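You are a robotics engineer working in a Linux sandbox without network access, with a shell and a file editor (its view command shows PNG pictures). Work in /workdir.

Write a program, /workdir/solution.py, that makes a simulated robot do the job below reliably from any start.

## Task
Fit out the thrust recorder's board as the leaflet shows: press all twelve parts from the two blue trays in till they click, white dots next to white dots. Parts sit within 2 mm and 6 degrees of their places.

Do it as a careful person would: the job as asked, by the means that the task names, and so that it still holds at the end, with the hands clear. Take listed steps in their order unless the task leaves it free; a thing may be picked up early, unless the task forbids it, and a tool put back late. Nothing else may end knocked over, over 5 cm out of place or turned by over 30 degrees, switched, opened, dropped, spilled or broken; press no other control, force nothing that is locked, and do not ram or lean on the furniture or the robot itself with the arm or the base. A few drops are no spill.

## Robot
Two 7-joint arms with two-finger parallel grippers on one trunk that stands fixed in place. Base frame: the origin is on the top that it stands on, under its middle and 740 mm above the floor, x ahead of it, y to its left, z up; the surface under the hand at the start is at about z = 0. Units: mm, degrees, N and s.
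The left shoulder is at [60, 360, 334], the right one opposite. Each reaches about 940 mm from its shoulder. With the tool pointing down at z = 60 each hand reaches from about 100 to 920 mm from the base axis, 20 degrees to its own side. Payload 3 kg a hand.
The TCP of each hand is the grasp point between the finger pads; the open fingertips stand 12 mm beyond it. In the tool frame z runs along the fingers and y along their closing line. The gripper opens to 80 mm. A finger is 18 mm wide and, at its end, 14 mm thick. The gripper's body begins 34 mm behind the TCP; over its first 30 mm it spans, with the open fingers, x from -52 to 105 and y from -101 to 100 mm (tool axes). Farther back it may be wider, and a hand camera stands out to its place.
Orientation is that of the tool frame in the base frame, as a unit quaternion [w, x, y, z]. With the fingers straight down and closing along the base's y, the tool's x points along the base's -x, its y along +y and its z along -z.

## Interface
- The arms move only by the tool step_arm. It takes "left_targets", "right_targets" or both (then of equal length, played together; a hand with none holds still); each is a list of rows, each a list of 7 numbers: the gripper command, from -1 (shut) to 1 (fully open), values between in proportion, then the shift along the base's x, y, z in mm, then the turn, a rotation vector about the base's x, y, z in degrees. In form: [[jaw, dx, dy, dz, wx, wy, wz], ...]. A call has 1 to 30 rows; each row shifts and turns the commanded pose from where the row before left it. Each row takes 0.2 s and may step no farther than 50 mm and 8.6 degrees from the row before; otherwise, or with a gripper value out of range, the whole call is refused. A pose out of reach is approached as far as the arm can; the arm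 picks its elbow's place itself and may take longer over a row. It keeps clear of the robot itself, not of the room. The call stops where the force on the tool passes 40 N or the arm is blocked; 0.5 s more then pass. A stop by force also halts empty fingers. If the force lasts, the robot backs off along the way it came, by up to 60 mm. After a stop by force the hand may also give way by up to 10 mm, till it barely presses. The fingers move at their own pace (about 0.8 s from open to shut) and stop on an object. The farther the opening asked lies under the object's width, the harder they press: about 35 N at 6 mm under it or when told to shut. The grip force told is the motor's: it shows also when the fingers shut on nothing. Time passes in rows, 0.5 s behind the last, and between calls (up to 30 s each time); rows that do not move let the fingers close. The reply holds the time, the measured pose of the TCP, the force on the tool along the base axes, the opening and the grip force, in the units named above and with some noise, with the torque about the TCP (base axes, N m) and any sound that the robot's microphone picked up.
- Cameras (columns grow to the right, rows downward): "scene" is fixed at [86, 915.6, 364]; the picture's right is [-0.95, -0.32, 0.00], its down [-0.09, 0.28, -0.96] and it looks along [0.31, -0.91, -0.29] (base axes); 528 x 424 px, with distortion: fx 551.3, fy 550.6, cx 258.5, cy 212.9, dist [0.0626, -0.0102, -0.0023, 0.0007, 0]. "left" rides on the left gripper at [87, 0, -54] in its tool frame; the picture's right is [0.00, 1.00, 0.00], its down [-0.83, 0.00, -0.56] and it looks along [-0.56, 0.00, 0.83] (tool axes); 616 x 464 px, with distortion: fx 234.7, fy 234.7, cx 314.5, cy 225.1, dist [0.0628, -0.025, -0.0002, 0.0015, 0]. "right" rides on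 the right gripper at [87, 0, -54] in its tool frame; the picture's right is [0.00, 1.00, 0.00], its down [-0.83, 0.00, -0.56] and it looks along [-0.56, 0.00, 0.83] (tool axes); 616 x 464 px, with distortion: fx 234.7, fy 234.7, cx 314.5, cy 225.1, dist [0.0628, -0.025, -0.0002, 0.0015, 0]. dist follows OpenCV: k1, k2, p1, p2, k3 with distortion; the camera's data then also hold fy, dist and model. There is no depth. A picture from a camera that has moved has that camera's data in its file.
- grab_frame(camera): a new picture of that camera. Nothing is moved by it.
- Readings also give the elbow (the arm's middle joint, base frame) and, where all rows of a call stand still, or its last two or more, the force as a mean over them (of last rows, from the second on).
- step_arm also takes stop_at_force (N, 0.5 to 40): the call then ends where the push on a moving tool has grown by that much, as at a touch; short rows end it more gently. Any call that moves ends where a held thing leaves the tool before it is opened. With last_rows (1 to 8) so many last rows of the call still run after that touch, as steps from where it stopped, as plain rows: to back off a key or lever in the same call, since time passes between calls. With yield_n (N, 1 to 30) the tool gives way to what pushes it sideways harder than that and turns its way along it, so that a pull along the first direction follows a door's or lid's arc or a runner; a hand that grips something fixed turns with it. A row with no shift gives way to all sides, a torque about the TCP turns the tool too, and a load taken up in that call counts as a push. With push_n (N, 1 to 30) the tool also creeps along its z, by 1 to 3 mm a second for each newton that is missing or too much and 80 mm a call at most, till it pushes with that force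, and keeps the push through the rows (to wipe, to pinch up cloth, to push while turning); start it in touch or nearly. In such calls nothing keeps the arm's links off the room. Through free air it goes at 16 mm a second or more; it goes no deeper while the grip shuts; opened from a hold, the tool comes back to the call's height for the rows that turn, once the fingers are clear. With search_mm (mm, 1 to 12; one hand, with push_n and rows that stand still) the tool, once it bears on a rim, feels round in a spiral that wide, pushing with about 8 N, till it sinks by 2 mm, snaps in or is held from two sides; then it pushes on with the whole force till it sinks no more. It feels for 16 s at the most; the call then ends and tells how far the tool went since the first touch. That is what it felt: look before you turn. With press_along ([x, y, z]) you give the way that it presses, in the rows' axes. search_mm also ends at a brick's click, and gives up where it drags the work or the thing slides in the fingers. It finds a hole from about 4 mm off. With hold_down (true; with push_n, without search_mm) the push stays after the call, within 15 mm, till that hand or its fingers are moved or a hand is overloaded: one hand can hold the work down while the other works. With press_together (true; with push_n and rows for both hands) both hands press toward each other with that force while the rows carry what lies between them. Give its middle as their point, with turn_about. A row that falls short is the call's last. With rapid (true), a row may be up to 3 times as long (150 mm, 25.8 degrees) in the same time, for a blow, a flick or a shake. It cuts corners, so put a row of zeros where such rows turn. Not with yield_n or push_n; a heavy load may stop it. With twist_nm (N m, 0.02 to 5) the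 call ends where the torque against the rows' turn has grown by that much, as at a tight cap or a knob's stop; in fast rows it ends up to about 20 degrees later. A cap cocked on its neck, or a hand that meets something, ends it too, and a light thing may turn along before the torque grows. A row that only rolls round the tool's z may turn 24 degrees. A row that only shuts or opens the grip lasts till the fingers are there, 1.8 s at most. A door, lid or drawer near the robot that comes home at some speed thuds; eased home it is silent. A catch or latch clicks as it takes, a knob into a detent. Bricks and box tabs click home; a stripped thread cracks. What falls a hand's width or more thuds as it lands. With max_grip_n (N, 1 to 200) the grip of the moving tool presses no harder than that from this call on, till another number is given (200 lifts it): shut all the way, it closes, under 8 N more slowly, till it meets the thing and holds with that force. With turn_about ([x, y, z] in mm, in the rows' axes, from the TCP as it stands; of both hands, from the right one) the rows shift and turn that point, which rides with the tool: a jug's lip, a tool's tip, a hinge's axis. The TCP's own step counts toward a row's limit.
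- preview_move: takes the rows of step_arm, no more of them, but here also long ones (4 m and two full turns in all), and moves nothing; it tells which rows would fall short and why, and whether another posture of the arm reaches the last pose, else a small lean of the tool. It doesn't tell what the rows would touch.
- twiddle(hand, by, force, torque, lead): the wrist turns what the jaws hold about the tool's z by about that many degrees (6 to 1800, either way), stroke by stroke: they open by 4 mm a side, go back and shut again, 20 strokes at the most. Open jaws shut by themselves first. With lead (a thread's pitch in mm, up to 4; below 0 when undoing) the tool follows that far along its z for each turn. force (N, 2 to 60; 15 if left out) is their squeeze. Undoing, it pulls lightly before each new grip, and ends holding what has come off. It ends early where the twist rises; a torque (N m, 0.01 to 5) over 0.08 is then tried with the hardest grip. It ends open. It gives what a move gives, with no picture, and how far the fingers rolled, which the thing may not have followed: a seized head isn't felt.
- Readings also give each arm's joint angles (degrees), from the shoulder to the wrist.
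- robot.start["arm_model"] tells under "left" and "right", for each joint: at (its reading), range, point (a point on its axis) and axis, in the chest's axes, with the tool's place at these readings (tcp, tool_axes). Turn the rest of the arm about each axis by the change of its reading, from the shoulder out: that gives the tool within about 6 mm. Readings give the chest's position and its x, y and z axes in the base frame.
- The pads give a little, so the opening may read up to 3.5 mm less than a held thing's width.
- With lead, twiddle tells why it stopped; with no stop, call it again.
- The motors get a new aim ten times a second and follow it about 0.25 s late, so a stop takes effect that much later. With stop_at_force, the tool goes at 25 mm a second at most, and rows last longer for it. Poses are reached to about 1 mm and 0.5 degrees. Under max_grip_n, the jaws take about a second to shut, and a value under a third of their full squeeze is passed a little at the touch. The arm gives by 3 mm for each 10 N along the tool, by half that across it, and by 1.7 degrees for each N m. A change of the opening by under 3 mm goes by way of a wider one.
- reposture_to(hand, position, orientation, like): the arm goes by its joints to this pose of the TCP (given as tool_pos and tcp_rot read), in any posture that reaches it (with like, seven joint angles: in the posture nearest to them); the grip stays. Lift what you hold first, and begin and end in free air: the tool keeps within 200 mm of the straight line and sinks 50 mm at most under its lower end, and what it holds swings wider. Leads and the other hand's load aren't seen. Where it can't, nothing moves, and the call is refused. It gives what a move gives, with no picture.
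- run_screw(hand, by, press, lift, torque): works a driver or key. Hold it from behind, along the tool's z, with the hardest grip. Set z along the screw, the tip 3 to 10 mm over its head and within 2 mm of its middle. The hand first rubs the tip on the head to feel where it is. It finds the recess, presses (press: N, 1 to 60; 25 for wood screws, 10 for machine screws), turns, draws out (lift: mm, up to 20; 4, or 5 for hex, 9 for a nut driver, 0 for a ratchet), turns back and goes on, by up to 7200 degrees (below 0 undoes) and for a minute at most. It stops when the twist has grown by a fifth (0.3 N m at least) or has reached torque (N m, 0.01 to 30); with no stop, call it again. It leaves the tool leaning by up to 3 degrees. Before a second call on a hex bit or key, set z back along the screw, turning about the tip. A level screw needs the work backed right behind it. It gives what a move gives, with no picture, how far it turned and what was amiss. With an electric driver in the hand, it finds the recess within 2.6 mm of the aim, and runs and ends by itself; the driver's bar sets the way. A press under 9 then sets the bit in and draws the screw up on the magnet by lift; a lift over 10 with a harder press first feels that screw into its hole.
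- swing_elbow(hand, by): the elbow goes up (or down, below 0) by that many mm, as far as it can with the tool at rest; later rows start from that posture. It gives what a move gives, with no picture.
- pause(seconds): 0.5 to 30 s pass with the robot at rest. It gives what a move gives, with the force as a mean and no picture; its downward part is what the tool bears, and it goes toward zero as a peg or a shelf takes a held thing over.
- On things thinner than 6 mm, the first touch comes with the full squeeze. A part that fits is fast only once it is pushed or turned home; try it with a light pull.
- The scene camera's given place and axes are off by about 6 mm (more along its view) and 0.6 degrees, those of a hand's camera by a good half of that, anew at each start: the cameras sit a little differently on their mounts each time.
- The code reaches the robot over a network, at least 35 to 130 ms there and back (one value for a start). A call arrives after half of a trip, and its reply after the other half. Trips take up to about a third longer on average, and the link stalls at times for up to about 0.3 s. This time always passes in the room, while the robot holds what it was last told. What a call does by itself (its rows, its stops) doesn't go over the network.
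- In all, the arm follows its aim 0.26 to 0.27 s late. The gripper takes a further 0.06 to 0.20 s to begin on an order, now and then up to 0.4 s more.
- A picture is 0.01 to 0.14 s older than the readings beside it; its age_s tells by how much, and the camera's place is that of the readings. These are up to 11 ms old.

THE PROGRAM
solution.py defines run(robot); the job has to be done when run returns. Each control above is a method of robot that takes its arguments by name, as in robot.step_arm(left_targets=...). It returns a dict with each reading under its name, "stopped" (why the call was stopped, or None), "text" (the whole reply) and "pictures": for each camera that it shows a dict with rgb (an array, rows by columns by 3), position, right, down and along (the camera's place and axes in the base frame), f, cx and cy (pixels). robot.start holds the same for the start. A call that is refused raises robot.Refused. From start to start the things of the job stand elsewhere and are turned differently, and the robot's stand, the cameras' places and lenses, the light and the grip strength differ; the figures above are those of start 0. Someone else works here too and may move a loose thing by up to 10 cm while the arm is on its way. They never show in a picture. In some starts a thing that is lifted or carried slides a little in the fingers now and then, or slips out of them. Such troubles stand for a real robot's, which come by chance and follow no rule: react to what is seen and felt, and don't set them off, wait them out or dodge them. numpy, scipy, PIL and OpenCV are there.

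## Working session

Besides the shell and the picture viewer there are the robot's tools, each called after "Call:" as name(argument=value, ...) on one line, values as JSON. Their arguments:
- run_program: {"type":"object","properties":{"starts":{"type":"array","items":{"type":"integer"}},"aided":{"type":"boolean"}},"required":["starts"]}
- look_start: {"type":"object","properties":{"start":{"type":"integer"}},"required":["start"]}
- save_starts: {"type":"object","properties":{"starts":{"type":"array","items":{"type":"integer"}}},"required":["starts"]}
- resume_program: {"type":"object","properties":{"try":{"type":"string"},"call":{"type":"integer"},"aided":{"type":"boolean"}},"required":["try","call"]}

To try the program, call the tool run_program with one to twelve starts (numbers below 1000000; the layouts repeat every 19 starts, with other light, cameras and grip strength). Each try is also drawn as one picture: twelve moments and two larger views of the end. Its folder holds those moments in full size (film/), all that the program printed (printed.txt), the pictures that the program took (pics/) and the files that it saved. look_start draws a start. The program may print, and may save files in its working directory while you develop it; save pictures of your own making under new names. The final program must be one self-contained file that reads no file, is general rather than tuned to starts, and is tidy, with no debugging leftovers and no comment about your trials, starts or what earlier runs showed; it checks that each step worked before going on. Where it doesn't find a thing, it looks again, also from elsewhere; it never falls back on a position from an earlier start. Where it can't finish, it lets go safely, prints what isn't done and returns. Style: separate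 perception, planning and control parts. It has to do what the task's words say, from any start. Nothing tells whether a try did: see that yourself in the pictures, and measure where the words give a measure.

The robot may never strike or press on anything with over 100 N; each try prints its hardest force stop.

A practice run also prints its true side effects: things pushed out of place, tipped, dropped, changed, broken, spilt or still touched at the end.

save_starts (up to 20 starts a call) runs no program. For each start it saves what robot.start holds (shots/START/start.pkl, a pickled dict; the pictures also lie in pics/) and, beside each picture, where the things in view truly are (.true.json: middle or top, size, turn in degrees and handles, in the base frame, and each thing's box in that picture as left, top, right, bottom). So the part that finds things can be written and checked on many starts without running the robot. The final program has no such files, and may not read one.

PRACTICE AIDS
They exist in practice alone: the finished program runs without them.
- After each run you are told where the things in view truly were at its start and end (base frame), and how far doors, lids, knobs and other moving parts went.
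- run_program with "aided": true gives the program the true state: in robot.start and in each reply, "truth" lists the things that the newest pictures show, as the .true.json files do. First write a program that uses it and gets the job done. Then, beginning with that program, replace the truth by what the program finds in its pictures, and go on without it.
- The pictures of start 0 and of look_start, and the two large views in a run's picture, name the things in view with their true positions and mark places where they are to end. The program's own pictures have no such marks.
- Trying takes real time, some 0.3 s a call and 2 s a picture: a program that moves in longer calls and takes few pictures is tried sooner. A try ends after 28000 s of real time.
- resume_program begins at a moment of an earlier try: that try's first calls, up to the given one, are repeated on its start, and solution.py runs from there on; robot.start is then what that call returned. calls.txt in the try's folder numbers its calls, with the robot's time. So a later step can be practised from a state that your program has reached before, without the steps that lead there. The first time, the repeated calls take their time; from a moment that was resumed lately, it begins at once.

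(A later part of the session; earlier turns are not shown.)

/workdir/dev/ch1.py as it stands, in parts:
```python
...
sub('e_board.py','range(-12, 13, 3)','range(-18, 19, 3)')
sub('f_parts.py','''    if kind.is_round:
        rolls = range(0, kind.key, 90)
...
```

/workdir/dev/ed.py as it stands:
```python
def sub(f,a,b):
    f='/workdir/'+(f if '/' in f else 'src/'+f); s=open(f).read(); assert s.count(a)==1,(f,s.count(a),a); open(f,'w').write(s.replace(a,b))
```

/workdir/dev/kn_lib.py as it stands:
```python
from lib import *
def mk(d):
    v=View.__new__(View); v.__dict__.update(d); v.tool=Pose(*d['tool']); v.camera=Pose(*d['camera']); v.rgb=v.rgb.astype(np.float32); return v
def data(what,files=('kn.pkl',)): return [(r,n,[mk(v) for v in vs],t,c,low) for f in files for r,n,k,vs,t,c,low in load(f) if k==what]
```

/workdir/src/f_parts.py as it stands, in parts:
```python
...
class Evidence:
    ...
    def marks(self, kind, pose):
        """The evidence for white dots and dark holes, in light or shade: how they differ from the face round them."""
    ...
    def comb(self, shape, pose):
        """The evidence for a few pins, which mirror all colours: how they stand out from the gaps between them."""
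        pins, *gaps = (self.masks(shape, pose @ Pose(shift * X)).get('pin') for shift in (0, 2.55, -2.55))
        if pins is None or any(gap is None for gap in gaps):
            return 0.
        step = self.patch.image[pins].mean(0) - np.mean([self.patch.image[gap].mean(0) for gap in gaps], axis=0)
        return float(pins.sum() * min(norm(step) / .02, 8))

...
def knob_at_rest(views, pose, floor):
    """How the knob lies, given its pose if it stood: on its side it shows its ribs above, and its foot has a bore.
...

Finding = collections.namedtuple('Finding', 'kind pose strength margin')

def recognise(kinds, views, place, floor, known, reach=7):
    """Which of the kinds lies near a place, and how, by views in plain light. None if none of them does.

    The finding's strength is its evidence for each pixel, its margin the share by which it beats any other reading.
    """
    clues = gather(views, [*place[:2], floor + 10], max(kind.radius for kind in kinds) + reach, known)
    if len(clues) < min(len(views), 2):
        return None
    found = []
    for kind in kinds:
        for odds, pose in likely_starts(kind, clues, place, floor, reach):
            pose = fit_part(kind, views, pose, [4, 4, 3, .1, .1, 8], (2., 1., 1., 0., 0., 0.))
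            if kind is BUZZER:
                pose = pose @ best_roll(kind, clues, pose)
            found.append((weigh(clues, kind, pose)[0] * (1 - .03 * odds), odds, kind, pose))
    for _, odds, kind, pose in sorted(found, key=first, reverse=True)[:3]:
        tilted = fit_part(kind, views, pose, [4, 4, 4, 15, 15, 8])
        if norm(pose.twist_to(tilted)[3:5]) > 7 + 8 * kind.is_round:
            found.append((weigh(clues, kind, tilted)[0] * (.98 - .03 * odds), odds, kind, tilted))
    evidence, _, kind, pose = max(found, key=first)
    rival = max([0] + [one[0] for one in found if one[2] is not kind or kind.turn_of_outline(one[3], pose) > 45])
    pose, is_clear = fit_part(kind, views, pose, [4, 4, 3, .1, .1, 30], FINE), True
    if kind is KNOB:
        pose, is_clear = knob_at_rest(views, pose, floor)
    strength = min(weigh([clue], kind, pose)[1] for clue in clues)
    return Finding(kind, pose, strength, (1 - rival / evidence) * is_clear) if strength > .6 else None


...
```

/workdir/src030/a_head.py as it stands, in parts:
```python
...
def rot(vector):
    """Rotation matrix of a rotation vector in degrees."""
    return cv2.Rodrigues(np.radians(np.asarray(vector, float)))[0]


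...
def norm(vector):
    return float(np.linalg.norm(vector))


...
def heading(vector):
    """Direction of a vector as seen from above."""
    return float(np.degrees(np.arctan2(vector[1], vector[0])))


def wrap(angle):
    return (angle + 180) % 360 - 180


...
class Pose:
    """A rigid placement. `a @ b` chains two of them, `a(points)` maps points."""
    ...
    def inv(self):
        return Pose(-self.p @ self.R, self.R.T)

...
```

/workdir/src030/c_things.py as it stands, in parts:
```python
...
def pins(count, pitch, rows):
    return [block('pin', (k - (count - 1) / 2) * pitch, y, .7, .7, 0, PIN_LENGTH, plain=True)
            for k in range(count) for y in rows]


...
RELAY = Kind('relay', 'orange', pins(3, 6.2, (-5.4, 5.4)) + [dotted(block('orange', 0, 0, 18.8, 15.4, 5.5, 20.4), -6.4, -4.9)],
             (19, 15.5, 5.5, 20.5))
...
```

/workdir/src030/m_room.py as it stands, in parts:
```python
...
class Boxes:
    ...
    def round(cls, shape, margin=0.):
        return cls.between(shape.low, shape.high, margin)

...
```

```bash
cd /workdir/dev; export OMP_NUM_THREADS=1; cat > e5.py <<'E'
from ed import sub
sub('f_parts.py','''Finding = collections''','''def relay_at_rest(clues, pose):
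    """How the relay lies, which is as high as it is wide: by its dot, or else its pins. Also tells if the dot shows."""
    body = Pose(RELAY.body.mean(0))
    twins = (pose @ body @ Pose(R=rot(X * roll) @ rot(Z * turn)) @ body.inv()
             for roll in range(0, 360, 90) for turn in (0, 180))
    pose = max(twins, key=lambda twin: sum(clue.marks(RELAY, twin) + clue.comb(RELAY.shape, twin) / 10 for clue in clues))
    return pose, sum(clue.marks(RELAY, pose) for clue in clues) > 100


Finding = collections''')
sub('f_parts.py','''        pose, is_clear = knob_at_rest(views, pose, floor)
''','''        pose, is_clear = knob_at_rest(views, pose, floor)
    elif kind is RELAY:
        pose, is_clear = relay_at_rest(clues, pose)
''')
E
python3 e5.py; cat > rl_3.py <<'E'
from kn_lib import *
for r,n,vs,t,c,low in data('relay',sys.argv[1:]):
    if r<'016': continue
    o=[]
    for w in (vs[:1],vs):
        f=recognise((RELAY,),w,c,max(0,4*round(low/4)),())
        o.append('up%.0f m%.2f e%.0f y%.0f'%(f.pose.R[2,2],f.margin,norm((f.pose(RELAY.shape.middle)-t['centre'])[:2]),wrap(heading(f.pose.R[:,0])-t['yaw'])))
    print(t['tilt'],*o,sep=' | ',end=' ;; ')
E
python3 rl_3.py kn.pkl; cat mock_r.py | head -20
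```

```text
0 | up1 m0.11 e1 y-0 | up1 m0.08 e0 y-0 ;; 0 | up1 m0.09 e1 y1 | up1 m0.09 e0 y-0 ;; 0 | up1 m0.10 e1 y-0 | up1 m0.07 e1 y-0 ;; 0 | up1 m0.12 e2 y0 | up1 m0.08 e1 y-0 ;; 0 | up1 m0.06 e1 y0 | up1 m0.07 e0 y-0 ;; 0 | up1 m0.09 e1 y-1 | up1 m0.08 e0 y-1 ;; 0 | up1 m0.03 e3 y1 | up1 m0.07 e1 y-0 ;; 0 | up1 m0.11 e1 y0 | up1 m0.08 e1 y0 ;; 0 | up1 m0.11 e1 y-0 | up1 m0.08 e1 y0 ;; 0 | up1 m0.10 e1 y0 | up1 m0.07 e1 y0 ;; 0 | up1 m0.09 e1 y0 | up1 m0.07 e1 y0 ;; 0 | up1 m0.10 e1 y-1 | up1 m0.08 e0 y-0 ;; 0 | up1 m0.12 e1 y-1 | up1 m0.09 e0 y-1 ;; 0 | up1 m0.00 e2 y-0 | up1 m0.09 e0 y-0 ;; 0 | up1 m0.10 e1 y-1 | up1 m0.09 e0 y-1 ;; 0 | up1 m0.11 e1 y-1 | up1 m0.08 e1 y-1 ;; 0 | up1 m0.07 e0 y-0 | up1 m0.08 e0 y-0 ;; 0 | up1 m0.08 e0 y0 | up1 m0.07 e0 y0 ;; 0 | up1 m0.09 e0 y-1 | up1 m0.07 e0 y-0 ;; 0 | up1 m0.07 e2 y-0 | up1 m0.07 e0 y-0 ;; 0 | up1 m0.09 e1 y0 | up1 m0.06 e1 y0 ;; 90 | up0 m0.00 e0 y-0 | up0 m0.00 e0 y-179 ;; 90 | up0 m0.00 e0 y-0 | up0 m0.00 e0 y-179 ;; 90 | up0 m0.00 e0 y1 | up0 m0.00 e0 y1 ;; 90 | up0 m0.00 e0 y1 | up0 m0.00 e0 y-179 ;; 90 | up-0 m0.00 e0 y180 | up-0 m0.03 e1 y0 ;; 0 | up1 m0.00 e1 y1 | up1 m0.08 e1 y0 ;; 0 | up1 m0.10 e0 y0 | up1 m0.08 e0 y0 ;; 90 | up0 m0.00 e5 y155 | up-0 m0.02 e0 y174 ;; 90 | up0 m0.00 e5 y155 | up-0 m0.03 e0 y155 ;; 0 | up1 m0.07 e1 y-0 | up1 m0.09 e0 y-1 ;; 90 | up0 m0.00 e1 y-0 | up-0 m0.04 e1 y0 ;; 0 | up1 m0.08 e2 y0 | up1 m0.06 e1 y0 ;; 0 | up1 m0.07 e1 y-0 | up1 m0.09 e0 y-0 ;; 0 | up1 m0.05 e2 y-1 | up1 m0.07 e0 y-1 ;; 0 | up1 m0.09 e0 y-0 | up1 m0.07 e0 y-1 ;; 0 | up1 m0.12 e0 y0 | up1 m0.09 e0 y0 ;; """the whole job on a kinematic mock with true perception"""
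import lib,time,traceback
from bench import *
np.set_printoptions(precision=0,suppress=True,linewidth=200)
V=os.environ.get('V')
class Mock:
    class Refused(Exception): pass
    def __init__(s,n):
        s.start=load(f'/workdir/shots/{n}/start.pkl'); st=s.start; chest=Pose(st['chest position'],np.transpose(st['chest axes']))
        s.L={h:Linkage(st['arm_model'][h],chest) for h in SHOULDERS}; s.q={h:np.array(st[f'{h}_joint angles']) for h in s.L}; s.w={h:80 for h in s.L}; s.held={h:0 for h in s.L}
        s.t=0; s.count=collections.Counter(); s.world,_=scene_of(n); s.least=99; s.awk=0; s.worst=''
    def reply(s):
        r={'stopped':None,'text':'','t':s.t}
        for h in s.L:
            p=s.L[h].tools(s.q[h])[0]; r.update({f'{h}_tool_pos':p.p,f'{h}_tcp_rot':np.roll(Rotation.from_matrix(p.R).as_quat(),1),f'{h}_joint angles':s.q[h],f'{h}_gripper_width':s.w[h],f'{h}_ft_force':np.zeros(3),f'{h}_mean force':np.zeros(3)})
        return r
    def run(s,k):
        key=[x for x in k if x.endswith('targets')][0]; h=key[:-8]; L=s.L[h]; q=s.q[h]; pose=L.tools(q)[0]; ok=True; Q=[]
        for row in k[key]:
            goal=pose.nudged(np.array(row[1:]))
```

```bash
cd /workdir; cat src/r_arm.py
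```

```text
# ======================================================================================================================
# Control: one arm
# ======================================================================================================================

class Setback(Exception):
    """A step did not work out; the message tells how."""


class Load:
    """A part in a hand: the hold that was taken, the part's pose in the tool's frame and the width that the jaws read."""

    def __init__(self, kind, hold, grip, width):
        self.kind, self.hold, self.grip, self.width = kind, hold, grip, width
        self.origins = []  # the tool's pose where the part lay, if this hand has picked it up
        self.has_clicked = False


def rows_along(start, way, jaw, pace=45., turn=8.):
    """Rows of step_arm that lead through the poses."""
    rows = []
    for pose in way:
        twist = start.twist_to(pose)
        count = int(np.ceil(max(norm(twist[:3]) / pace, norm(twist[3:]) / turn, 1)))
        rows += [[jaw, *map(float, twist / count)]] * count
        start = pose
    return rows


class Arm:
    """One arm with its hand and its camera. Every move is laid out from where the hand is measured to be."""

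    EMPTY_WIDTH, MOST_WEIGHT = 1.5, .7
    GIVE = .27  # mm for each newton along the tool

    def __init__(self, robot, name, readings, sounds):
        self.robot, self.name, self.readings, self.sounds = robot, name, readings, sounds
        self.opening, self.load, self.table_z, self.casts = FULL_OPENING, None, 0., []
        self.eye = self.pose.inv() @ camera_of(robot.start['pictures'][name])
        chest = Pose(readings['chest position'], np.transpose(readings['chest axes']))
        self.linkage = Linkage(robot.start['arm_model'][name], chest)

    def reading(self, what):
        return self.readings[f'{self.name}_{what}']

    @property
    def pose(self):
        return Pose(self.reading('tool_pos'), Rotation.from_quat(np.roll(self.reading('tcp_rot'), -1)).as_matrix())

    @property
    def posture(self):
        return np.array(self.reading('joint angles'), float)

    @property
    def width(self):
        return float(self.reading('gripper_width'))

    @property
    def force(self):
        return np.array(self.reading('ft_force'), float)

    @property
    def jaw(self):
        return float(np.clip(2 * self.opening / FULL_OPENING - 1, -1, 1))

    @property
    def body(self):
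        """The boxes of the hand and of what it holds, in the tool's frame."""
        boxes = hand_boxes(round(self.width))
        return boxes + Boxes.between(*self.load.kind.shape.bounds).at(self.load.grip) if self.load else boxes

    @property
    def boxes(self):
        """The boxes of the whole arm where it is."""
        points = self.linkage.frames(self.posture)[0][0]
        return self.body.at(self.pose) + Boxes.rod(*points[1:3], 70) + Boxes.rod(*points[3:5], 70)

    def still(self, count):
        return [[self.jaw, 0, 0, 0, 0, 0, 0]] * count

    def play(self, rows, **options):
        """Runs the rows; gives the reason if they were stopped."""
        for begin in range(0, len(rows), 30):
            self.heed(self.robot.step_arm(**{f'{self.name}_targets': rows[begin:begin + 30]}, **options))
            if self.readings['stopped']:
                return self.readings['stopped']
        return None

    def heed(self, reply):
        """Takes in the reply to a move: listens for parts that snap in or pop out, and checks on what is held."""
        self.readings.update(reply)
        heard = ' '.join(line for line in reply['text'].splitlines() if line.startswith('heard'))
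        self.sounds.update(sound for sound in ('snap', 'pop') if sound in heard)
        load = self.load
        if load and 'snap' in heard:
            load.has_clicked = True
        if load and not load.has_clicked:
            if self.width < self.EMPTY_WIDTH:
                self.load = None
                raise Setback(f'the {load.kind.name} slipped out of the {self.name} hand')
            if abs(self.width - load.width) > 3:
                load.width = self.width
                raise Setback(f'the {load.kind.name} has turned in the {self.name} hand')

    def step(self, shift, rest=2):
        """Shifts the aim of the hand, whether or not the hand can follow it."""
        return self.play([[self.jaw, *map(float, shift), 0, 0, 0]] + self.still(rest))

    def move(self, way, pace, rest):
        """Sends the hand through poses, so many mm a row, and lets it rest for some rows; gives the reason of a stop."""
        return self.play(rows_along(self.pose, way, self.jaw, pace) + self.still(rest))

    def follow(self, way, pace=45., rest=1):
        """Moves through free air. What the arm had given under a load is made up in a second move."""
        if not self.move(way, pace, rest) and 3 < norm(way[-1].p - self.pose.p) < 15:
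            self.move(way[-1:], pace, rest)
        self.check_arrival(way[-1])

    def swing(self, posture, may_split=True):
        """Goes by the joints to a posture, in two halves if the robot won't at once; tells whether it got there."""
        pose = self.linkage.tools(posture)[0]
        turn = np.roll(Rotation.from_matrix(pose.R).as_quat(), 1)
        try:
            self.heed(self.robot.reposture_to(hand=self.name, position=pose.p.tolist(), orientation=turn.tolist(),
                                              like=posture.tolist()))
        except self.robot.Refused:
            halves = (self.posture + posture) / 2, posture
            return may_split and abs(posture - self.posture).max() > 60 and all(self.swing(half, False) for half in halves)
        self.check_arrival(pose)
        return True

    def check_arrival(self, pose):
        stopped, miss = self.readings['stopped'], self.pose.twist_to(pose)
        if stopped or norm(miss[:3]) > 5 or norm(miss[3:]) > 4:
            raise Setback(f'the {self.name} hand did not get where it was sent ({stopped or "out of reach"})')

    def try_gliding(self, ways, onward=()):
        """Follows the first of the ways that the robot finds open, and open on from there; tells whether one was."""
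        for way in ways:
            rows = rows_along(self.pose, [*way, *onward], self.jaw, 1e4, 1e4)
            if 'every row' in self.robot.preview_move(**{f'{self.name}_targets': rows})['text']:
                self.follow(way, 30. if self.load else 45., 2)
                return True
        return False

    def settle(self, pose, back, within=.5):
        """Comes exactly to a pose. The joints stick a little, so each correction comes in anew from `back`."""
        self.follow([pose.shifted(back), pose], 15.)
        for _ in range(4):
            miss = self.pose.twist_to(pose)
            if norm(np.cross(miss[:3], unit(back))) < within and norm(miss[:3]) < 1.2 and norm(miss[3:]) < .6:
                break
            self.follow([pose.shifted(back), pose.shifted(back), pose.shifted(back / 2), pose])

    def feel(self, shift, force, pace=3.):
        """Moves slowly by the shift, or till it meets that force; tells whether it met it."""
        return bool(self.play(rows_along(self.pose, [self.pose.shifted(shift)], self.jaw, pace), stop_at_force=force))

    def ease_in(self, pose, direction, distance, force):
        """Lines up short of a pose and feels its way there along a direction. Gives how far short it was stopped."""
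        self.settle(pose.shifted(-distance * direction), -5 * direction)
        for _ in range(2):
            left = (pose.p - self.pose.p) @ direction
            if left > .5 and self.feel(left * direction, force):
                self.step(-.4 * direction)
                break
        return (pose.p - self.pose.p) @ direction

    def rub(self, shift, push, count=8):
        """Moves sideways in small steps and keeps pushing down with about that force; stops where something resists."""
        for share in [0, 0] + [1 / count] * count:
            if self.step(share * shift + np.clip(.25 * (self.force[2] - push), -1, 1) * Z) or norm(self.force[:2]) > 12:
                break

    def set_opening(self, opening):
        if opening != self.opening:
            self.opening = opening
            self.play(self.still(2))

    def grip(self, kind, pose, hold):
        """Shuts the fingers on a part. They centre it and square it up, but leave it where it is along their pads."""
        self.set_opening(0)
        self.play(self.still(2))
        if not max(hold.least_width - 3.5, self.EMPTY_WIDTH) < self.width < hold.width + 1.5:
            self.set_opening(max(hold.opening, self.width + 4))
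            raise Setback(f'the {self.name} hand did not get a proper hold of the {kind.name}')
        grip = hold.tool.inv()
        off = (self.pose.inv() @ pose).p - grip.p
        self.load = Load(kind, hold, grip.shifted(off * [1, 0, 1]), self.width)

    def release(self, wider=0):
        hold, self.load = self.load.hold, None
        self.set_opening(max(hold.letting_go, self.width + 4) + wider)

    def leave(self):
        """Rises from a part, as far as the arm can follow."""
        stopped = self.move(approach(self.pose), 14., 2)
        if stopped:
            raise Setback(f'the {self.name} hand is caught ({stopped})')

    def press(self, goal, entry, step, limit):
        """Pushes down in small steps till something clicks or resists, and eases off.

        `goal` is the tool's pose with the part home, `entry` how far above that the part meets its socket. Tells
        whether it clicked and how far above the goal the tool ended.
        """
        self.settle(goal.shifted((entry + 3) * Z), 4 * Z, .35)
        clicks = self.sounds['snap']
        for _ in range(int((entry + 17) / step)):
            stopped, height = self.step(-step * Z), self.pose.p[2] - goal.p[2]
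            is_blocked = stopped or self.force[2] > (min(limit, 11) if height > entry else limit)
            if is_blocked or self.sounds['snap'] > clicks or height < -3.5:
                break
        if self.sounds['snap'] > clicks and limit > 10 and self.force[2] < 8:
            self.step(-step * Z)
        height = self.pose.p[2] - goal.p[2]
        self.step(self.GIVE * max(self.force[2] - 1.5, 0) * Z)
        return self.sounds['snap'] > clicks, height

    def weigh(self):
        self.play(self.still(4))
        return -self.reading('mean force')[2]

    def lift_free(self, obstacles):
        """Lifts the held part a little. If its pins are wedged in a tray, it is rocked till the tray drops off.

        Tells whether it had to be rocked.
        """
        start, kind = self.pose, self.load.kind
        self.step(9 * Z, 1)
        for count, way in enumerate(rocking_ways(self.pose, obstacles)):
            if self.weigh() < self.MOST_WEIGHT:
                return count > 0
            self.move(way, 10., 0)
        self.feel(start.p - self.pose.p, 3.)
        self.release(2)
        raise Setback(f'the {kind.name} is stuck to something')

    def is_held_down(self):
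        """Pulls up lightly, and tells whether the held part resists."""
        self.step(3.5 * Z, 3)
        resists = self.force[2] < -4
        if resists:
            self.step(-3 * Z)
        return resists

    def look(self):
        """A new view from the hand's camera, placed by the tool's reading, in true colours and without the hand."""
        view = View(self.robot.grab_frame(camera=self.name)['pictures'][self.name], self.name, self.pose, self.eye)
        if view.camera.p[2] > 300 or not self.casts:
            self.casts.append(view.colour_cast())
        view.rgb /= np.median(self.casts, axis=0)
        return view.without(Shape(finger_solids(self.width) + HAND_SOLIDS[:1]), view.tool)


# ======================================================================================================================
# Control: two arms in one room
# ======================================================================================================================

class Hands:
    """Moves the hands about the scene. While one works, the other waits high up at its side."""

    def __init__(self, robot, scene):
        readings, self.sounds = dict(robot.start), collections.Counter()
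        self.arms = {hand: Arm(robot, hand, readings, self.sounds) for hand in SHOULDERS}
        self.scene, self.active = scene, 'left'

    def navigator(self, arm):
        other = self.arms[other_hand(arm.name)].boxes
        return Navigator(arm.name, arm.linkage, arm.body, self.scene.obstacles() + other, self.scene.bulky + other)

    def reaches(self, hand, goal, *onward):
        """Whether an arm has a posture for a pose and for gliding on from there, once the other arm is out of its way."""
        navigator = Navigator(hand, self.arms[hand].linkage, HAND_BOXES, self.scene.obstacles(), self.scene.bulky)
        return bool(navigator.entries(goal, onward, Navigator.HEIGHTS[0]))

    def try_hop(self, arm, goal, *onward, room=0.):
        """As try_travel, for a goal so near that the hand can glide there."""
        navigator = self.navigator(arm)
        return (arm.body.at(goal).gap(navigator.obstacles) > room
                and arm.try_gliding(navigator.short_ways(arm.posture, arm.pose, goal, onward), onward))

    def try_travel(self, arm, goal, *onward, room=0.):
        """Takes a hand to a pose that leaves it so much room and from which it can glide on; tells whether it did."""
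        navigator = self.navigator(arm)
        if arm.body.at(goal).gap(navigator.obstacles) <= room:
            return False
        if self.try_hop(arm, goal, *onward):
            return True
        for height in Navigator.HEIGHTS:
            for entry in navigator.entries(goal, onward, height):
                arm.try_gliding(navigator.exits(arm.posture, arm.pose, height))
                postures = navigator.swings(arm.posture, entry)
                if postures and all(arm.swing(posture) for posture in postures):
                    return arm.try_gliding([[goal]], onward)
        return False

    def park(self, arm):
        goals = parking_poses(arm.name)
        if min(norm(goal.p - arm.pose.p) for goal in goals) > 40 and not any(self.try_travel(arm, goal) for goal in goals):
            raise Setback(f'the {arm.name} hand finds no way aside')

    def park_both(self):
        for arm in sorted(self.arms.values(), key=lambda arm: side_of(arm.name) * arm.pose.p[1]):
            self.park(arm)

    def rise(self):
        """Takes both hands straight up from where they start, and aside."""
        for arm in self.arms.values():
            self.scene.note_room(arm.pose.p[1] - 135, arm.pose.p[1] + 135)
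            arm.follow([arm.pose.at_height(max(arm.pose.p[2], 400))])
        self.park_both()

    def engage(self, hand):
        """Makes room for a hand; gives its arm."""
        self.park(self.arms[other_hand(hand)])
        self.active = hand
        if self.scene.board:
            self.scene.board = self.scene.board.at_height(self.arms[hand].table_z)
        return self.arms[hand]
```

```bash
cd /workdir; cat src/m_room.py
```

```text
# ======================================================================================================================
# Planning: what stands where
# ======================================================================================================================

class Boxes:
    """A set of boxes, each with its middle, its axes (as columns) and its half sizes."""

    def __init__(self, middles=(), axes=(), halves=()):
        self.middles, self.halves = np.reshape(middles, (-1, 3)), np.reshape(halves, (-1, 3))
        self.axes = np.reshape(axes, (-1, 3, 3))
        self.extents = np.einsum('nij,nj->ni', abs(self.axes), self.halves)

    @classmethod
    def between(cls, low, high, margin=0.):
        low, high = np.reshape(low, (-1, 3)), np.reshape(high, (-1, 3))
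        return cls((low + high) / 2, [np.eye(3)] * len(low), (high - low) / 2 + margin)

    @classmethod
    def round(cls, shape, margin=0.):
        return cls.between(shape.low, shape.high, margin)

    @classmethod
    def column(cls, place, radius, z0, z1, count=3):
        return cls([[*place[:2], (z0 + z1) / 2]] * count, [rot(Z * 180 * step / count) for step in range(count)],
                   [[radius, radius * np.tan(np.pi / 2 / count), (z1 - z0) / 2]] * count)

    @classmethod
    def rod(cls, start, end, radius=2.):
        return cls((start + end) / 2, least_turn(Z, end - start), [radius, radius, norm(end - start) / 2])

    def at(self, *poses):
        """The set at a pose, or a copy of it at each of several."""
        return Boxes([pose(self.middles) for pose in poses], [pose.R @ self.axes for pose in poses],
                     [self.halves] * len(poses))

    def __add__(self, other):
        return Boxes(*(np.concatenate(pair) for pair in zip((self.middles, self.axes, self.halves),
                                                            (other.middles, other.axes, other.halves))))

    def bottom(self):
        return float((self.middles - self.extents)[:, 2].min())

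    def distances(self, points):
        """How far each of the points is from the nearest box."""
        inside = points.reshape(1, -1, 3) @ self.axes - self.middles[:, None] @ self.axes
        return np.linalg.norm(np.maximum(abs(inside) - self.halves[:, None], 0), axis=2).min(0).reshape(points.shape[:-1])

    def gap(self, other, enough=10.):
        """A lower bound of the distance between the two sets, up to `enough`; below zero where they overlap."""
        apart = abs(self.middles[:, None] - other.middles) - self.extents[:, None] - other.extents
        i, j = np.nonzero(apart.max(2) < enough)
        if not len(i):
            return enough
        one, two = self.axes[i].transpose(0, 2, 1), other.axes[j].transpose(0, 2, 1)
        lines = np.concatenate([one, two, np.cross(one[:, :, None], two[:, None]).reshape(-1, 9, 3)], axis=1)
        lengths = np.linalg.norm(lines, axis=2)
        gaps = (abs(lines @ (self.middles[i] - other.middles[j])[..., None])
                - abs(lines @ self.axes[i]) @ self.halves[i][..., None]
                - abs(lines @ other.axes[j]) @ other.halves[j][..., None])[..., 0]
        return min(enough, float(np.where(lengths > .05, gaps / np.maximum(lengths, .05), -np.inf).max(1).min()))


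SHOULDERS = {'left': np.array([60., 360, 334]), 'right': np.array([60., -360, 334])}
# The trunk and the columns under the shoulders, with the margin that the robot keeps round them.
ROBOT_BOXES = sum((Boxes.column(shoulder, radius, z0, z1, 8) for shoulder in SHOULDERS.values()
                   for radius, z0, z1 in ((85, 0, 400), (102, 40, 90))), Boxes.between([-100, -50, 0], [50, 50, 900]))
HAND_BOXES = Boxes.round(Shape(HAND_SOLIDS), 2.) + Boxes.round(Shape(WRIST_SOLIDS), 5.)
FAR_HALF = Boxes.between([545, -2000, 0], [2000, 2000, 300])  # kept clear of till it is known what stands there
CLUTTER_HEIGHT = 80.


@functools.lru_cache(maxsize=None)
def hand_boxes(opening):
    return Boxes.round(Shape(finger_solids(opening))) + HAND_BOXES


def boxes_over(mask, chart, height, band=10):
    """Boxes of one height that cover a mask on a chart."""
    lows, highs = [], []
    for column in range(0, mask.shape[1], band):
        steps = np.flatnonzero(np.diff(np.r_[0, mask[:, column:column + band].any(1), 0]))
        for start, end in steps.reshape(-1, 2):
            used = column + np.flatnonzero(mask[start:end, column:column + band].any(0))
            lows.append(chart.places([used[0], start]))
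            highs.append(chart.places([used[-1], end], height))
    return Boxes.between(lows, highs, 5.)


def standing_bounds(shape):
    """The bounds of what stands up from the deck in a socket's shape."""
    tall = shape.high[:, 2] > DECK_Z
    return shape.low[tall].min(0), shape.high[tall].max(0)


class Part:
    """A loose part: at first only a place and the kinds that it may be, after a close look its kind and pose."""

    def __init__(self, kinds, place, is_likely=True):
        self.kinds, self.place, self.is_likely = kinds, place, is_likely
        self.pose, self.views = None, []

    @property
    def kind(self):
        return self.kinds[0]

    def identify(self, kind, pose, views):
        self.kinds, self.place, self.is_likely = (kind,), pose(kind.shape.middle), True
        self.pose, self.views = pose, views

    def forget(self):
        self.pose, self.views = None, []

    def is_piece_of(self, other):
        """Whether this is only a spot on another part that has been looked at closely."""
        if other is self or other.pose is None or (self.pose and self.kind.radius >= other.kind.radius):
            return False
        return Boxes.column(self.place, 1, self.place[2] - 3, self.place[2] + 3).gap(other.boxes()) < 0

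    def boxes(self):
        if self.pose is None:
            return Boxes.column(self.place, max(kind.radius for kind in self.kinds) + 2, 0, 26)
        return Boxes.between(*self.kind.shape.bounds, .3).at(self.pose)


class Scene:
    """All that is known about the table."""

    def __init__(self):
        self.board, self.leaflet, self.seated = None, None, []
        self.trays, self.parts = [], []
        self.tried = set()  # the sockets at which a part has been let go
        self.free_span = np.array([-500., 500])  # between which y there is no wall; at first only what the robot fills
        self.standing, self.small = FAR_HALF, Boxes()

    @property
    def bulky(self):
        right, left = self.free_span
        walls = Boxes.between([[-900, left, 0], [-900, right - 500, 0]], [[900, left + 500, 2000], [900, right, 2000]])
        return ROBOT_BOXES + walls + self.standing

    def note_room(self, right, left):
        self.free_span = np.array([min(self.free_span[0], right), max(self.free_span[1], left)])

    def note_leaflet(self, overview, margin):
        self.leaflet = overview.find_leaflet()
        self.standing = (Boxes.round(LEAFLET, margin).at(self.leaflet @ LEAFLET_LEAN)
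                         + Boxes.between([LEAFLET_DEPTH + 15, -2000, 0], [600, 2000, 2000]).at(self.leaflet))

    def note_all(self, overview):
        """Takes in all that a new survey shows."""
        self.note_leaflet(overview, 4.)
        self.trays = overview.find_trays()
        self.small = Boxes()
        for tray in self.trays:
            stands, pose = overview.find_stands(tray)
            self.small += Boxes.between(TRAY.low[1:], TRAY.high[1:], .3).at(tray) + Boxes.round(stands, .3).at(pose)
        leaflet = grow(overview.covered_by(LEAFLET, self.leaflet @ LEAFLET_LEAN, 10), 2)
        board = grow(overview.footprint(BOARD_BASE, self.board), 2)
        trays = [grow(overview.footprint(TRAY, tray), 5) for tray in self.trays]
        bulk, clutter = overview.find_clutter(np.any([leaflet, grow(board, 5)] + trays, axis=0))
        self.standing += boxes_over(clutter, overview.chart, CLUTTER_HEIGHT)
        self.note_room(*overview.find_table())
        weight = np.select([leaflet | bulk, grow(clutter, 5), board], [0, .2, .5], 1)
        self.parts = []  # so that the parts known so far aren't taken for background
        found = sorted(overview.find_parts(weight, self.known(), self.seated), key=first, reverse=True)
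        self.parts = [Part(kinds, place, is_likely) for strength, kinds, place, is_likely in found
                      if strength > (.08 if is_likely else .2) and ROBOT_BOXES.distances(place) > 14]
        self.parts += [Part((socket.kind,), (self.board @ socket.seat)(socket.kind.shape.middle), False)
                       for socket in self.tried if socket not in self.seated]

    def allow_for_tumbled(self, kind):
        """A flat part on its edge shows mostly black from above, so what was taken for the buzzer may be one."""
        for part in self.parts:
            if kind.is_flat and BUZZER in part.kinds:
                part.kinds += (kind,)

    def note_part(self, part, finding, views):
        """Takes in a close look at a part. If it seems to lie about on the floor, it most likely does."""
        kind, pose = finding.kind, finding.pose
        height = lowest(kind, pose) - self.floor_at(pose(kind.shape.middle))
        part.identify(kind, pose.shifted(-.7 * height * Z * (height < 2.5)), views)
        self.parts = [one for one in self.parts if not any(one.is_piece_of(other) for other in self.parts)]

    def known(self, without=None):
        """The shapes and poses of the board and of the parts that have been looked at closely, but for one part."""
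        seated = [socket for socket in self.seated if socket is not without]
        return ([(shape, self.board) for shape in [BOARD_BASE, DECK] + board_shapes(seated)]
                + [(part.kind.shape, part.pose) for part in self.parts if part.pose and part is not without])

    def obstacles(self, without=None):
        """All that a hand must keep clear of, but for one part or socket. The table and the trays' floors are left out."""
        boxes = self.bulky + self.small
        if self.board:
            bounds = np.array([BOARD_BASE.bounds] + [standing_bounds(shape) for socket, shape
                                                     in zip(SOCKETS, board_shapes(self.seated)) if socket is not without])
            boxes += Boxes.between(bounds[:, 0], bounds[:, 1]).at(self.board)
        return sum((part.boxes() for part in self.parts if part.is_likely and part is not without), boxes)

    def is_at_seat(self, kind, pose, socket):
        """Whether a part at this pose stands in a socket, be it home or not."""
        seat = self.board @ socket.seat
        return norm((pose.p - seat.p)[:2]) < 2.5 and kind.turn_between(pose, seat) < MOST_TURN + 2 * (kind is KNOB)

    def floor_at(self, place):
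        """The height of what a part at this place would stand on."""
        def is_over(shape, pose):
            return bool((abs(pose.inv()(place)[:2]) < shape.bounds[1, :2]).all())

        on_tray = any(is_over(TRAY, tray) for tray in self.trays)
        return self.board.p[2] + (DECK_Z if is_over(BOARD_BASE, self.board) else TRAY_FLOOR_Z if on_tray else 0)


# ======================================================================================================================
# Planning: ways for the hands
# ======================================================================================================================

DOWN = np.diag([-1., 1, -1])
WRIST_MIDDLE, WRIST_RANGE = {'left': -45., 'right': 45.}, 160.
NEAREST_REACH, FARTHEST_REACH = 252., 790.


def side_of(hand):
    return np.sign(SHOULDERS[hand][1])


def other_hand(hand):
    return 'left' if hand == 'right' else 'right'


def hand_turn(yaw, tilt=0., roll=0.):
    """The tool's axes: fingers down, tilted with the camera's side down, rolled with one finger down, and turned."""
    return rot(Z * yaw) @ rot(X * roll) @ rot(-Y * tilt) @ DOWN


def yaw_of(pose):
    return heading(pose.R[:, 1]) - 90


def bearing(hand, point):
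    return heading(point - SHOULDERS[hand])


def wrist_turn(hand, pose):
    """How far the wrist is turned from the middle of its range."""
    return wrap(yaw_of(pose) - bearing(hand, pose.p) - WRIST_MIDDLE[hand])


def radius_of(hand, pose):
    """How far the wrist stands out from the shoulder, as seen from above."""
    return norm((pose.p - 200 * pose.R[:, 2] - SHOULDERS[hand])[:2])


def strain(hand, pose):
    """How awkward a pose is for an arm: nothing in the middle of its reach, infinite beyond it."""
    radius, turn = radius_of(hand, pose), abs(wrist_turn(hand, pose))
    if not NEAREST_REACH < radius < FARTHEST_REACH or turn > WRIST_RANGE or pose.p[0] < 30:
        return np.inf
    return (turn / 130) ** 4 + max(0, 310 - radius) / 30 + max(0, radius - 560) / 100


def easiest_strain(hand, place):
    return min(3., strain(hand, Pose(place, hand_turn(bearing(hand, place) + WRIST_MIDDLE[hand]))))


def straight(start, marks, pace=25., turn=8.):
    """Poses, close together, on the straight ways from mark to mark."""
    poses = []
    for mark in marks:
        twist = start.twist_to(mark)
        count = int(np.ceil(max(norm(twist[:3]) / pace, norm(twist[3:]) / turn, 1)))
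        poses += [start.nudged(twist * step / count) for step in range(1, count + 1)]
        start = mark
    return poses


def tops(hand, pose, height):
    """The poses at a height that a hand may rise to: straight up, back along its fingers, or away from the shoulders."""
    rise = height - pose.p[2]
    if rise < 3:
        return [pose]
    away = pose
    for name, shoulder in SHOULDERS.items():
        out = (away.p - 200 * away.R[:, 2] - shoulder) * FLAT[:3]
        away = away.shifted(unit(out) * max(0, (330 if name == hand else 240) - norm(out)))
    return [top.at_height(height) for top in (pose, pose @ Pose(-rise * Z), away)]


class Navigator:
    """Finds ways for an arm. Near the table its tool glides straight; higher up the arm swings by its joints."""

    HEIGHTS = (110., 200., 330.)  # from where swings start and where they end
    DETOURS = (np.random.default_rng(0).normal(size=(60, 7)) * np.linspace(0, 32, 60)[:, None]
               * [1, 1, .5, 1, .5, 1, .5])

    def __init__(self, hand, linkage, body, obstacles, bulky):
        self.hand, self.linkage, self.body, self.obstacles, self.bulky = hand, linkage, body, obstacles, bulky

    def hand_room(self, poses):
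        boxes = self.body.at(*poses)
        return min(boxes.gap(self.obstacles, 21.), boxes.bottom() - 20)

    def link_room(self, postures):
        balls = self.linkage.balls(postures)
        return np.minimum(self.bulky.distances(balls), balls[..., 2] - 15).min(1) - self.linkage.LINK_RADIUS

    def margins(self, postures):
        """For each posture: the room for its links, the play of its joints and its agility."""
        return np.c_[self.link_room(postures), self.linkage.play(postures), self.linkage.agility(postures)]

    def hand_gets_through(self, start, marks):
        """Whether the hand keeps 8 mm clear on a glide, or else as clear as at its ends."""
        needed = min(8., self.hand_room([start]) - .5, self.hand_room(marks[-1:]) - .5)
        return self.hand_room(straight(start, marks, 15., 4.)) > needed

    def glide(self, postures, start, marks):
        """What those of the postures come to in which the arm can follow its tool from mark to mark."""
        postures = np.reshape(postures, (-1, 7))
        if not len(postures):
            return postures
        needed, are_fine = np.minimum(self.margins(postures) - [3, 1, .01], [0, 1, .06]), True
        for pose in straight(start, marks):
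            postures, are_there = self.linkage.solve(postures, pose, 3)
            are_fine &= are_there & (self.margins(postures) > needed).all(1)
        return postures[are_fine]

    def short_ways(self, posture, start, goal, onward):
        """Glides to a goal that is near, straight or up and over, from which the arm can glide on."""
        twist = start.twist_to(goal)
        if norm(twist[:3]) < 130 and norm(twist[3:]) < 50:
            for marks in ([goal], [pose.at_height(max(pose.p[2], 85)) for pose in (start, goal)] + [goal]):
                if self.hand_gets_through(start, marks) and len(self.glide(posture, start, [*marks, *onward])):
                    yield marks

    def exits(self, posture, start, height):
        """Glides up to a height."""
        for top in tops(self.hand, start, height):
            if top is not start and self.hand_gets_through(start, [top]) and len(self.glide(posture, start, [top])):
                yield [top]

    def entries(self, goal, onward, height):
        """Postures at a height from which the arm can glide down to a goal and on from there; the easiest first."""
        end, *back = [goal, *onward][::-1]
        postures = self.linkage.postures_for(end)
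        if len(postures):
            postures = postures[(self.margins(postures) > [4, 2, .07]).all(1)]
            postures = postures[np.argsort(self.linkage.awkwardness(postures))]
        easy, cramped = [], []  # the robot seldom swings to where a joint is near its end, or the hand near its body
        for top in tops(self.hand, goal, height):
            if not easy and self.hand_gets_through(goal, [top]):
                is_roomy = self.body.at(top).gap(ROBOT_BOXES, 21.) > 20
                for posture in self.glide(postures, end, back + [top]):
                    (easy if is_roomy and self.linkage.play(posture) > 11 else cramped).append(posture)
        return unlike(easy + cramped)

    def can_swing(self, one, two):
        """Whether all keeps clear as the joints go evenly from one posture to another, and the tool doesn't stray far."""
        postures = np.linspace(one, two, int(abs(two - one).max() / 3) + 3)
        tools = self.linkage.tools(postures)
        places, rooms = np.array([tool.p for tool in tools]), self.link_room(postures)
        strays = np.linalg.norm(places - np.linspace(places[0], places[-1], len(places)), axis=1)
        return (strays.max() < 170 and places[:, 2].min() > places[[0, -1], 2].min() - 30
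                and rooms.min() > min(10, rooms[[0, -1]].min() - 2)
                and self.hand_room(tools) > min(20, self.hand_room([tools[0], tools[-1]]) - 1))

    def swings(self, one, two):
        """The postures by which the arm can swing from one posture to another; none if no way is found."""
        if self.can_swing(one, two):
            return [two]
        stops = (one + two) / 2 + self.DETOURS
        for stop in stops[(self.margins(stops) > [10, 5, .05]).all(1)]:
            if self.hand_room(self.linkage.tools(stop)) > 20 and self.can_swing(one, stop) and self.can_swing(stop, two):
                return [stop, two]
        return []


def unlike(postures):
    """The first few of the postures that differ clearly from each other."""
    kept = []
    for posture in postures:
        if len(kept) < 3 and all(abs(posture - other).max() > 20 for other in kept):
            kept.append(posture)
    return kept
```

```bash
cd /workdir; awk 'length>120{print FILENAME":"FNR":"length}' src/*.py | tr '\n' ' '; sed -n 20,200p dev/mock_r.py | tail -22 | cut -c1-260
```

```text
src/c_things.py:76:127 src/e_board.py:92:121 src/f_parts.py:93:121 src/f_parts.py:125:121 src/f_parts.py:139:122 src/f_parts.py:172:122 src/f_parts.py:216:122 src/f_parts.py:273:122 src/g_survey.py:85:122 src/g_survey.py:117:126 src/m_room.py:48:122 src/m_room.py:193:123 src/m_room.py:197:122 src/m_room.py:279:121 src/m_room.py:358:122 src/m_room.py:373:121 src/n_sight.py:10:122 src/n_sight.py:44:121 src/n_sight.py:50:122 src/n_sight.py:68:121 src/o_holds.py:11:122 src/o_holds.py:57:124 src/o_holds.py:80:123 src/o_holds.py:89:122 src/o_holds.py:104:122 src/o_holds.py:121:123 src/p_plans.py:79:124 src/p_plans.py:89:122 src/p_plans.py:130:128 src/p_plans.py:154:121 src/p_plans.py:168:121 src/p_plans.py:172:124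 src/p_plans.py:188:126 src/r_arm.py:12:122 src/r_arm.py:111:121 src/r_arm.py:129:123 src/r_arm.py:274:122 src/r_arm.py:301:123 src/s_scout.py:25:125 src/s_scout.py:34:122 src/s_scout.py:67:121 src/s_scout.py:104:121 src/s_scout.py:111:121 src/s_scout.py:132:129 src/s_scout.py:136:123 src/s_scout.py:144:129 src/s_scout.py:178:122 src/s_scout.py:209:121 src/t_job.py:233:122 def th(s,a,g,*x,room=0.):
    r=_th(s,a,g,*x,room=room)
    if not r and room:
        nv=s.navigator(a); o=s.arms[other_hand(a.name)]
        say('nohop',a.name,g.p,'q',a.posture,'gap %.1f'%a.body.at(g).gap(nv.obstacles),'through',nv.hand_gets_through(a.pose,[g]),'marg',list(nv.margins(a.posture[None])[0].round(2)),'->',list(nv.margins(a.linkage.solve(a.posture,g,9)[0])[0].round(2)))
    return r
Hands.try_hop=th
ONLY=os.environ.get('ONLY')
_ca=Arm.check_arrival
def ca(a,p):
    try: _ca(a,p)
    except Setback:
        say('MISS',a.posture,a.pose.twist_to(p),[f.name for f in traceback.extract_stack()[-6:-1]]); raise
Arm.check_arrival=ca
lib.print=say; Fitter.waiting=lambda s:[k for k in SOCKETS if k not in s.scene.seated and s.steps[k.label]<int(os.environ.get('N',5)) and (not ONLY or k.label in ONLY)]
lib.G=lib.__dict__; lib.log=say; exec(open('z_rests.py').read(),lib.__dict__); lib._advance=lambda s,k:s.scene.seated.append(k)
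for n in map(int,sys.argv[1:]):
    lib.PLAN=dict(w.split('/') for w in lib.FOCUS[n].split())
    M=Mock(n); OUT=[]; t=time.process_time()
    try: lib.run(M)
    except Exception: traceback.print_exc()
    print(n,'t%.0f cpu%.0f'%(M.t,time.process_time()-t),' '.join(f'{k}{v}' for k,v in M.count.items()),'wall%.0f awk%.1f'%(M.least,M.awk),'|',' | '.join(f'{k} x{v}' if v>1 else k for k,v in collections.Counter(OUT).items())[:500],flush=True)
```

```bash
cd /workdir; awk 'length>120{print FILENAME":"FNR": "$0}' src/e_board.py src/g_survey.py; sed -n 90,94p src/e_board.py; sed -n 1,58p src/g_survey.py; awk 'length>120{print FILENAME":"FNR": "$0}' src/f_parts.py src/r_arm.py
```

```text
src/e_board.py:92:     image, known = paint_board(lambda points: view.project(board(points)), board.inv()(view.camera.p), view.size, seated)
src/g_survey.py:85:             _, score, _, corner = cv2.minMaxLoc(cv2.matchTemplate(np.pad(white, ((0, 0), (0, 70))), turned, cv2.TM_CCORR))
src/g_survey.py:117:             evidence = self.merged([np.clip(np.max([clue.of(name) for name in colours], axis=0), 0, 4) for clue in clues], 10)
def shift_board(view, board, seated, reach=14):
    """Shifts a rough pose of the board to where a view shows it. Gives the likeness and that pose."""
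    image, known = paint_board(lambda points: view.project(board(points)), board.inv()(view.camera.p), view.size, seated)
    known &= view.clear
    if known.sum() < 2000:


# ======================================================================================================================
# Perception: the whole table
# ======================================================================================================================

LOOKALIKES = (  # the kinds that look alike from afar, their colours, and how many parts of them there are
    ((DISPLAY,), ('teal',), 1), ((PROCESSOR,), ('blue',), 1), ((CLOCK,), ('purple',), 1), ((CURRENT,), ('red',), 1),
    ((AMPLIFIER, PLUG), ('green',), 4), ((RELAY,), ('orange',), 1), ((FUSE,), ('yellow',), 1),
    ((KNOB, BUZZER), ('cap', 'black'), 2))


def disc(radius):
    kernel = cv2.getStructuringElement(cv2.MORPH_ELLIPSE, (2 * int(radius) + 1,) * 2).astype(np.float32)
    return kernel / kernel.sum()


def shrink(mask, radius):
    return ~grow(~mask, radius)


def blobs(mask, least):
    """The connected pieces of a mask that have at least so many pixels, the largest first."""
    _, labels, stats, _ = cv2.connectedComponentsWithStats(mask.astype(np.uint8))
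    areas = stats[1:, cv2.CC_STAT_AREA]
    return [labels == k + 1 for k in np.argsort(-areas) if areas[k] >= least]


class Overview:
    """Views of the whole table from above, laid out on one chart."""

    def __init__(self, views, board):
        self.board, self.levels = board, {}
        self.views = [in_plain_light(view, view.outline(BOARD_BASE, board)) for view in views]
        self.chart = Chart([10, board.p[1] - 850], [680, board.p[1] + 850], 1.5)
        self.wood, self.tray = ([PAINTS[name].likelihood(view.rgb) for view in self.views] for name in ('wood', 'tray'))

    def layers(self, images, z):
        """An image for each view, projected on a level; and for each how much it counts, more when seen from above."""
        if z not in self.levels:
            grid = self.chart.grid(z)
            self.levels[z] = ([view.project(grid).astype(np.float32) for view in self.views], np.float32(
                [view.sees(grid) * (view.camera.p[2] / np.linalg.norm(grid - view.camera.p, axis=2)) ** 10
                 for view in self.views]))
        maps, weights = self.levels[z]
        return np.array([cv2.remap(np.float32(image), pixels, None, cv2.INTER_LINEAR)
                         for image, pixels in zip(images, maps)]), weights

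    def merged(self, images, z):
        layers, weights = self.layers(images, z)
        return (layers * weights).sum(0) / (weights.sum(0) + 1e-9)

    def covered_by(self, shape, pose, z):
        return self.merged([view.outline(shape, pose) for view in self.views], z) > .15

    def footprint(self, shape, pose):
        mask = np.zeros(self.chart.size, np.uint8)
        for low, high in zip(shape.low, shape.high):
src/f_parts.py:93:         for material, measure in (('dot', self.patch.image.min(2) + .03), ('hole', 1 / (self.patch.image.max(2) + .03))):
src/f_parts.py:125:     return total + sum(clue.details(kind, pose) for clue in clues), total / max(sum(layer.size for layer in layers), 100)
src/f_parts.py:139:         shifts = [np.round(clue.view.project(middle + offsets) - clue.view.project(middle)).astype(int) for clue in clues]
src/f_parts.py:172:     """How light (as a logarithm) a view shows a pose's xy plane near its origin; and each sample's distance from that."""
src/f_parts.py:216:     pose = max(twins, key=lambda twin: sum(clue.marks(RELAY, twin) + clue.comb(RELAY.shape, twin) / 10 for clue in clues))
src/f_parts.py:273:     """How far the buzzer is turned from a pose, by the line from the hole in its top to its dot; 0 if they don't show."""
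src/r_arm.py:12:     """A part in a hand: the hold that was taken, the part's pose in the tool's frame and the width that the jaws read."""
src/r_arm.py:111:         """Sends the hand through poses, so many mm a row, and lets it rest for some rows; gives the reason of a stop."""
src/r_arm.py:129:             return may_split and abs(posture - self.posture).max() > 60 and all(self.swing(half, False) for half in halves)
src/r_arm.py:274:         """Whether an arm has a posture for a pose and for gliding on from there, once the other arm is out of its way."""
src/r_arm.py:301:         if min(norm(goal.p - arm.pose.p) for goal in goals) > 40 and not any(self.try_travel(arm, goal) for goal in goals):
```

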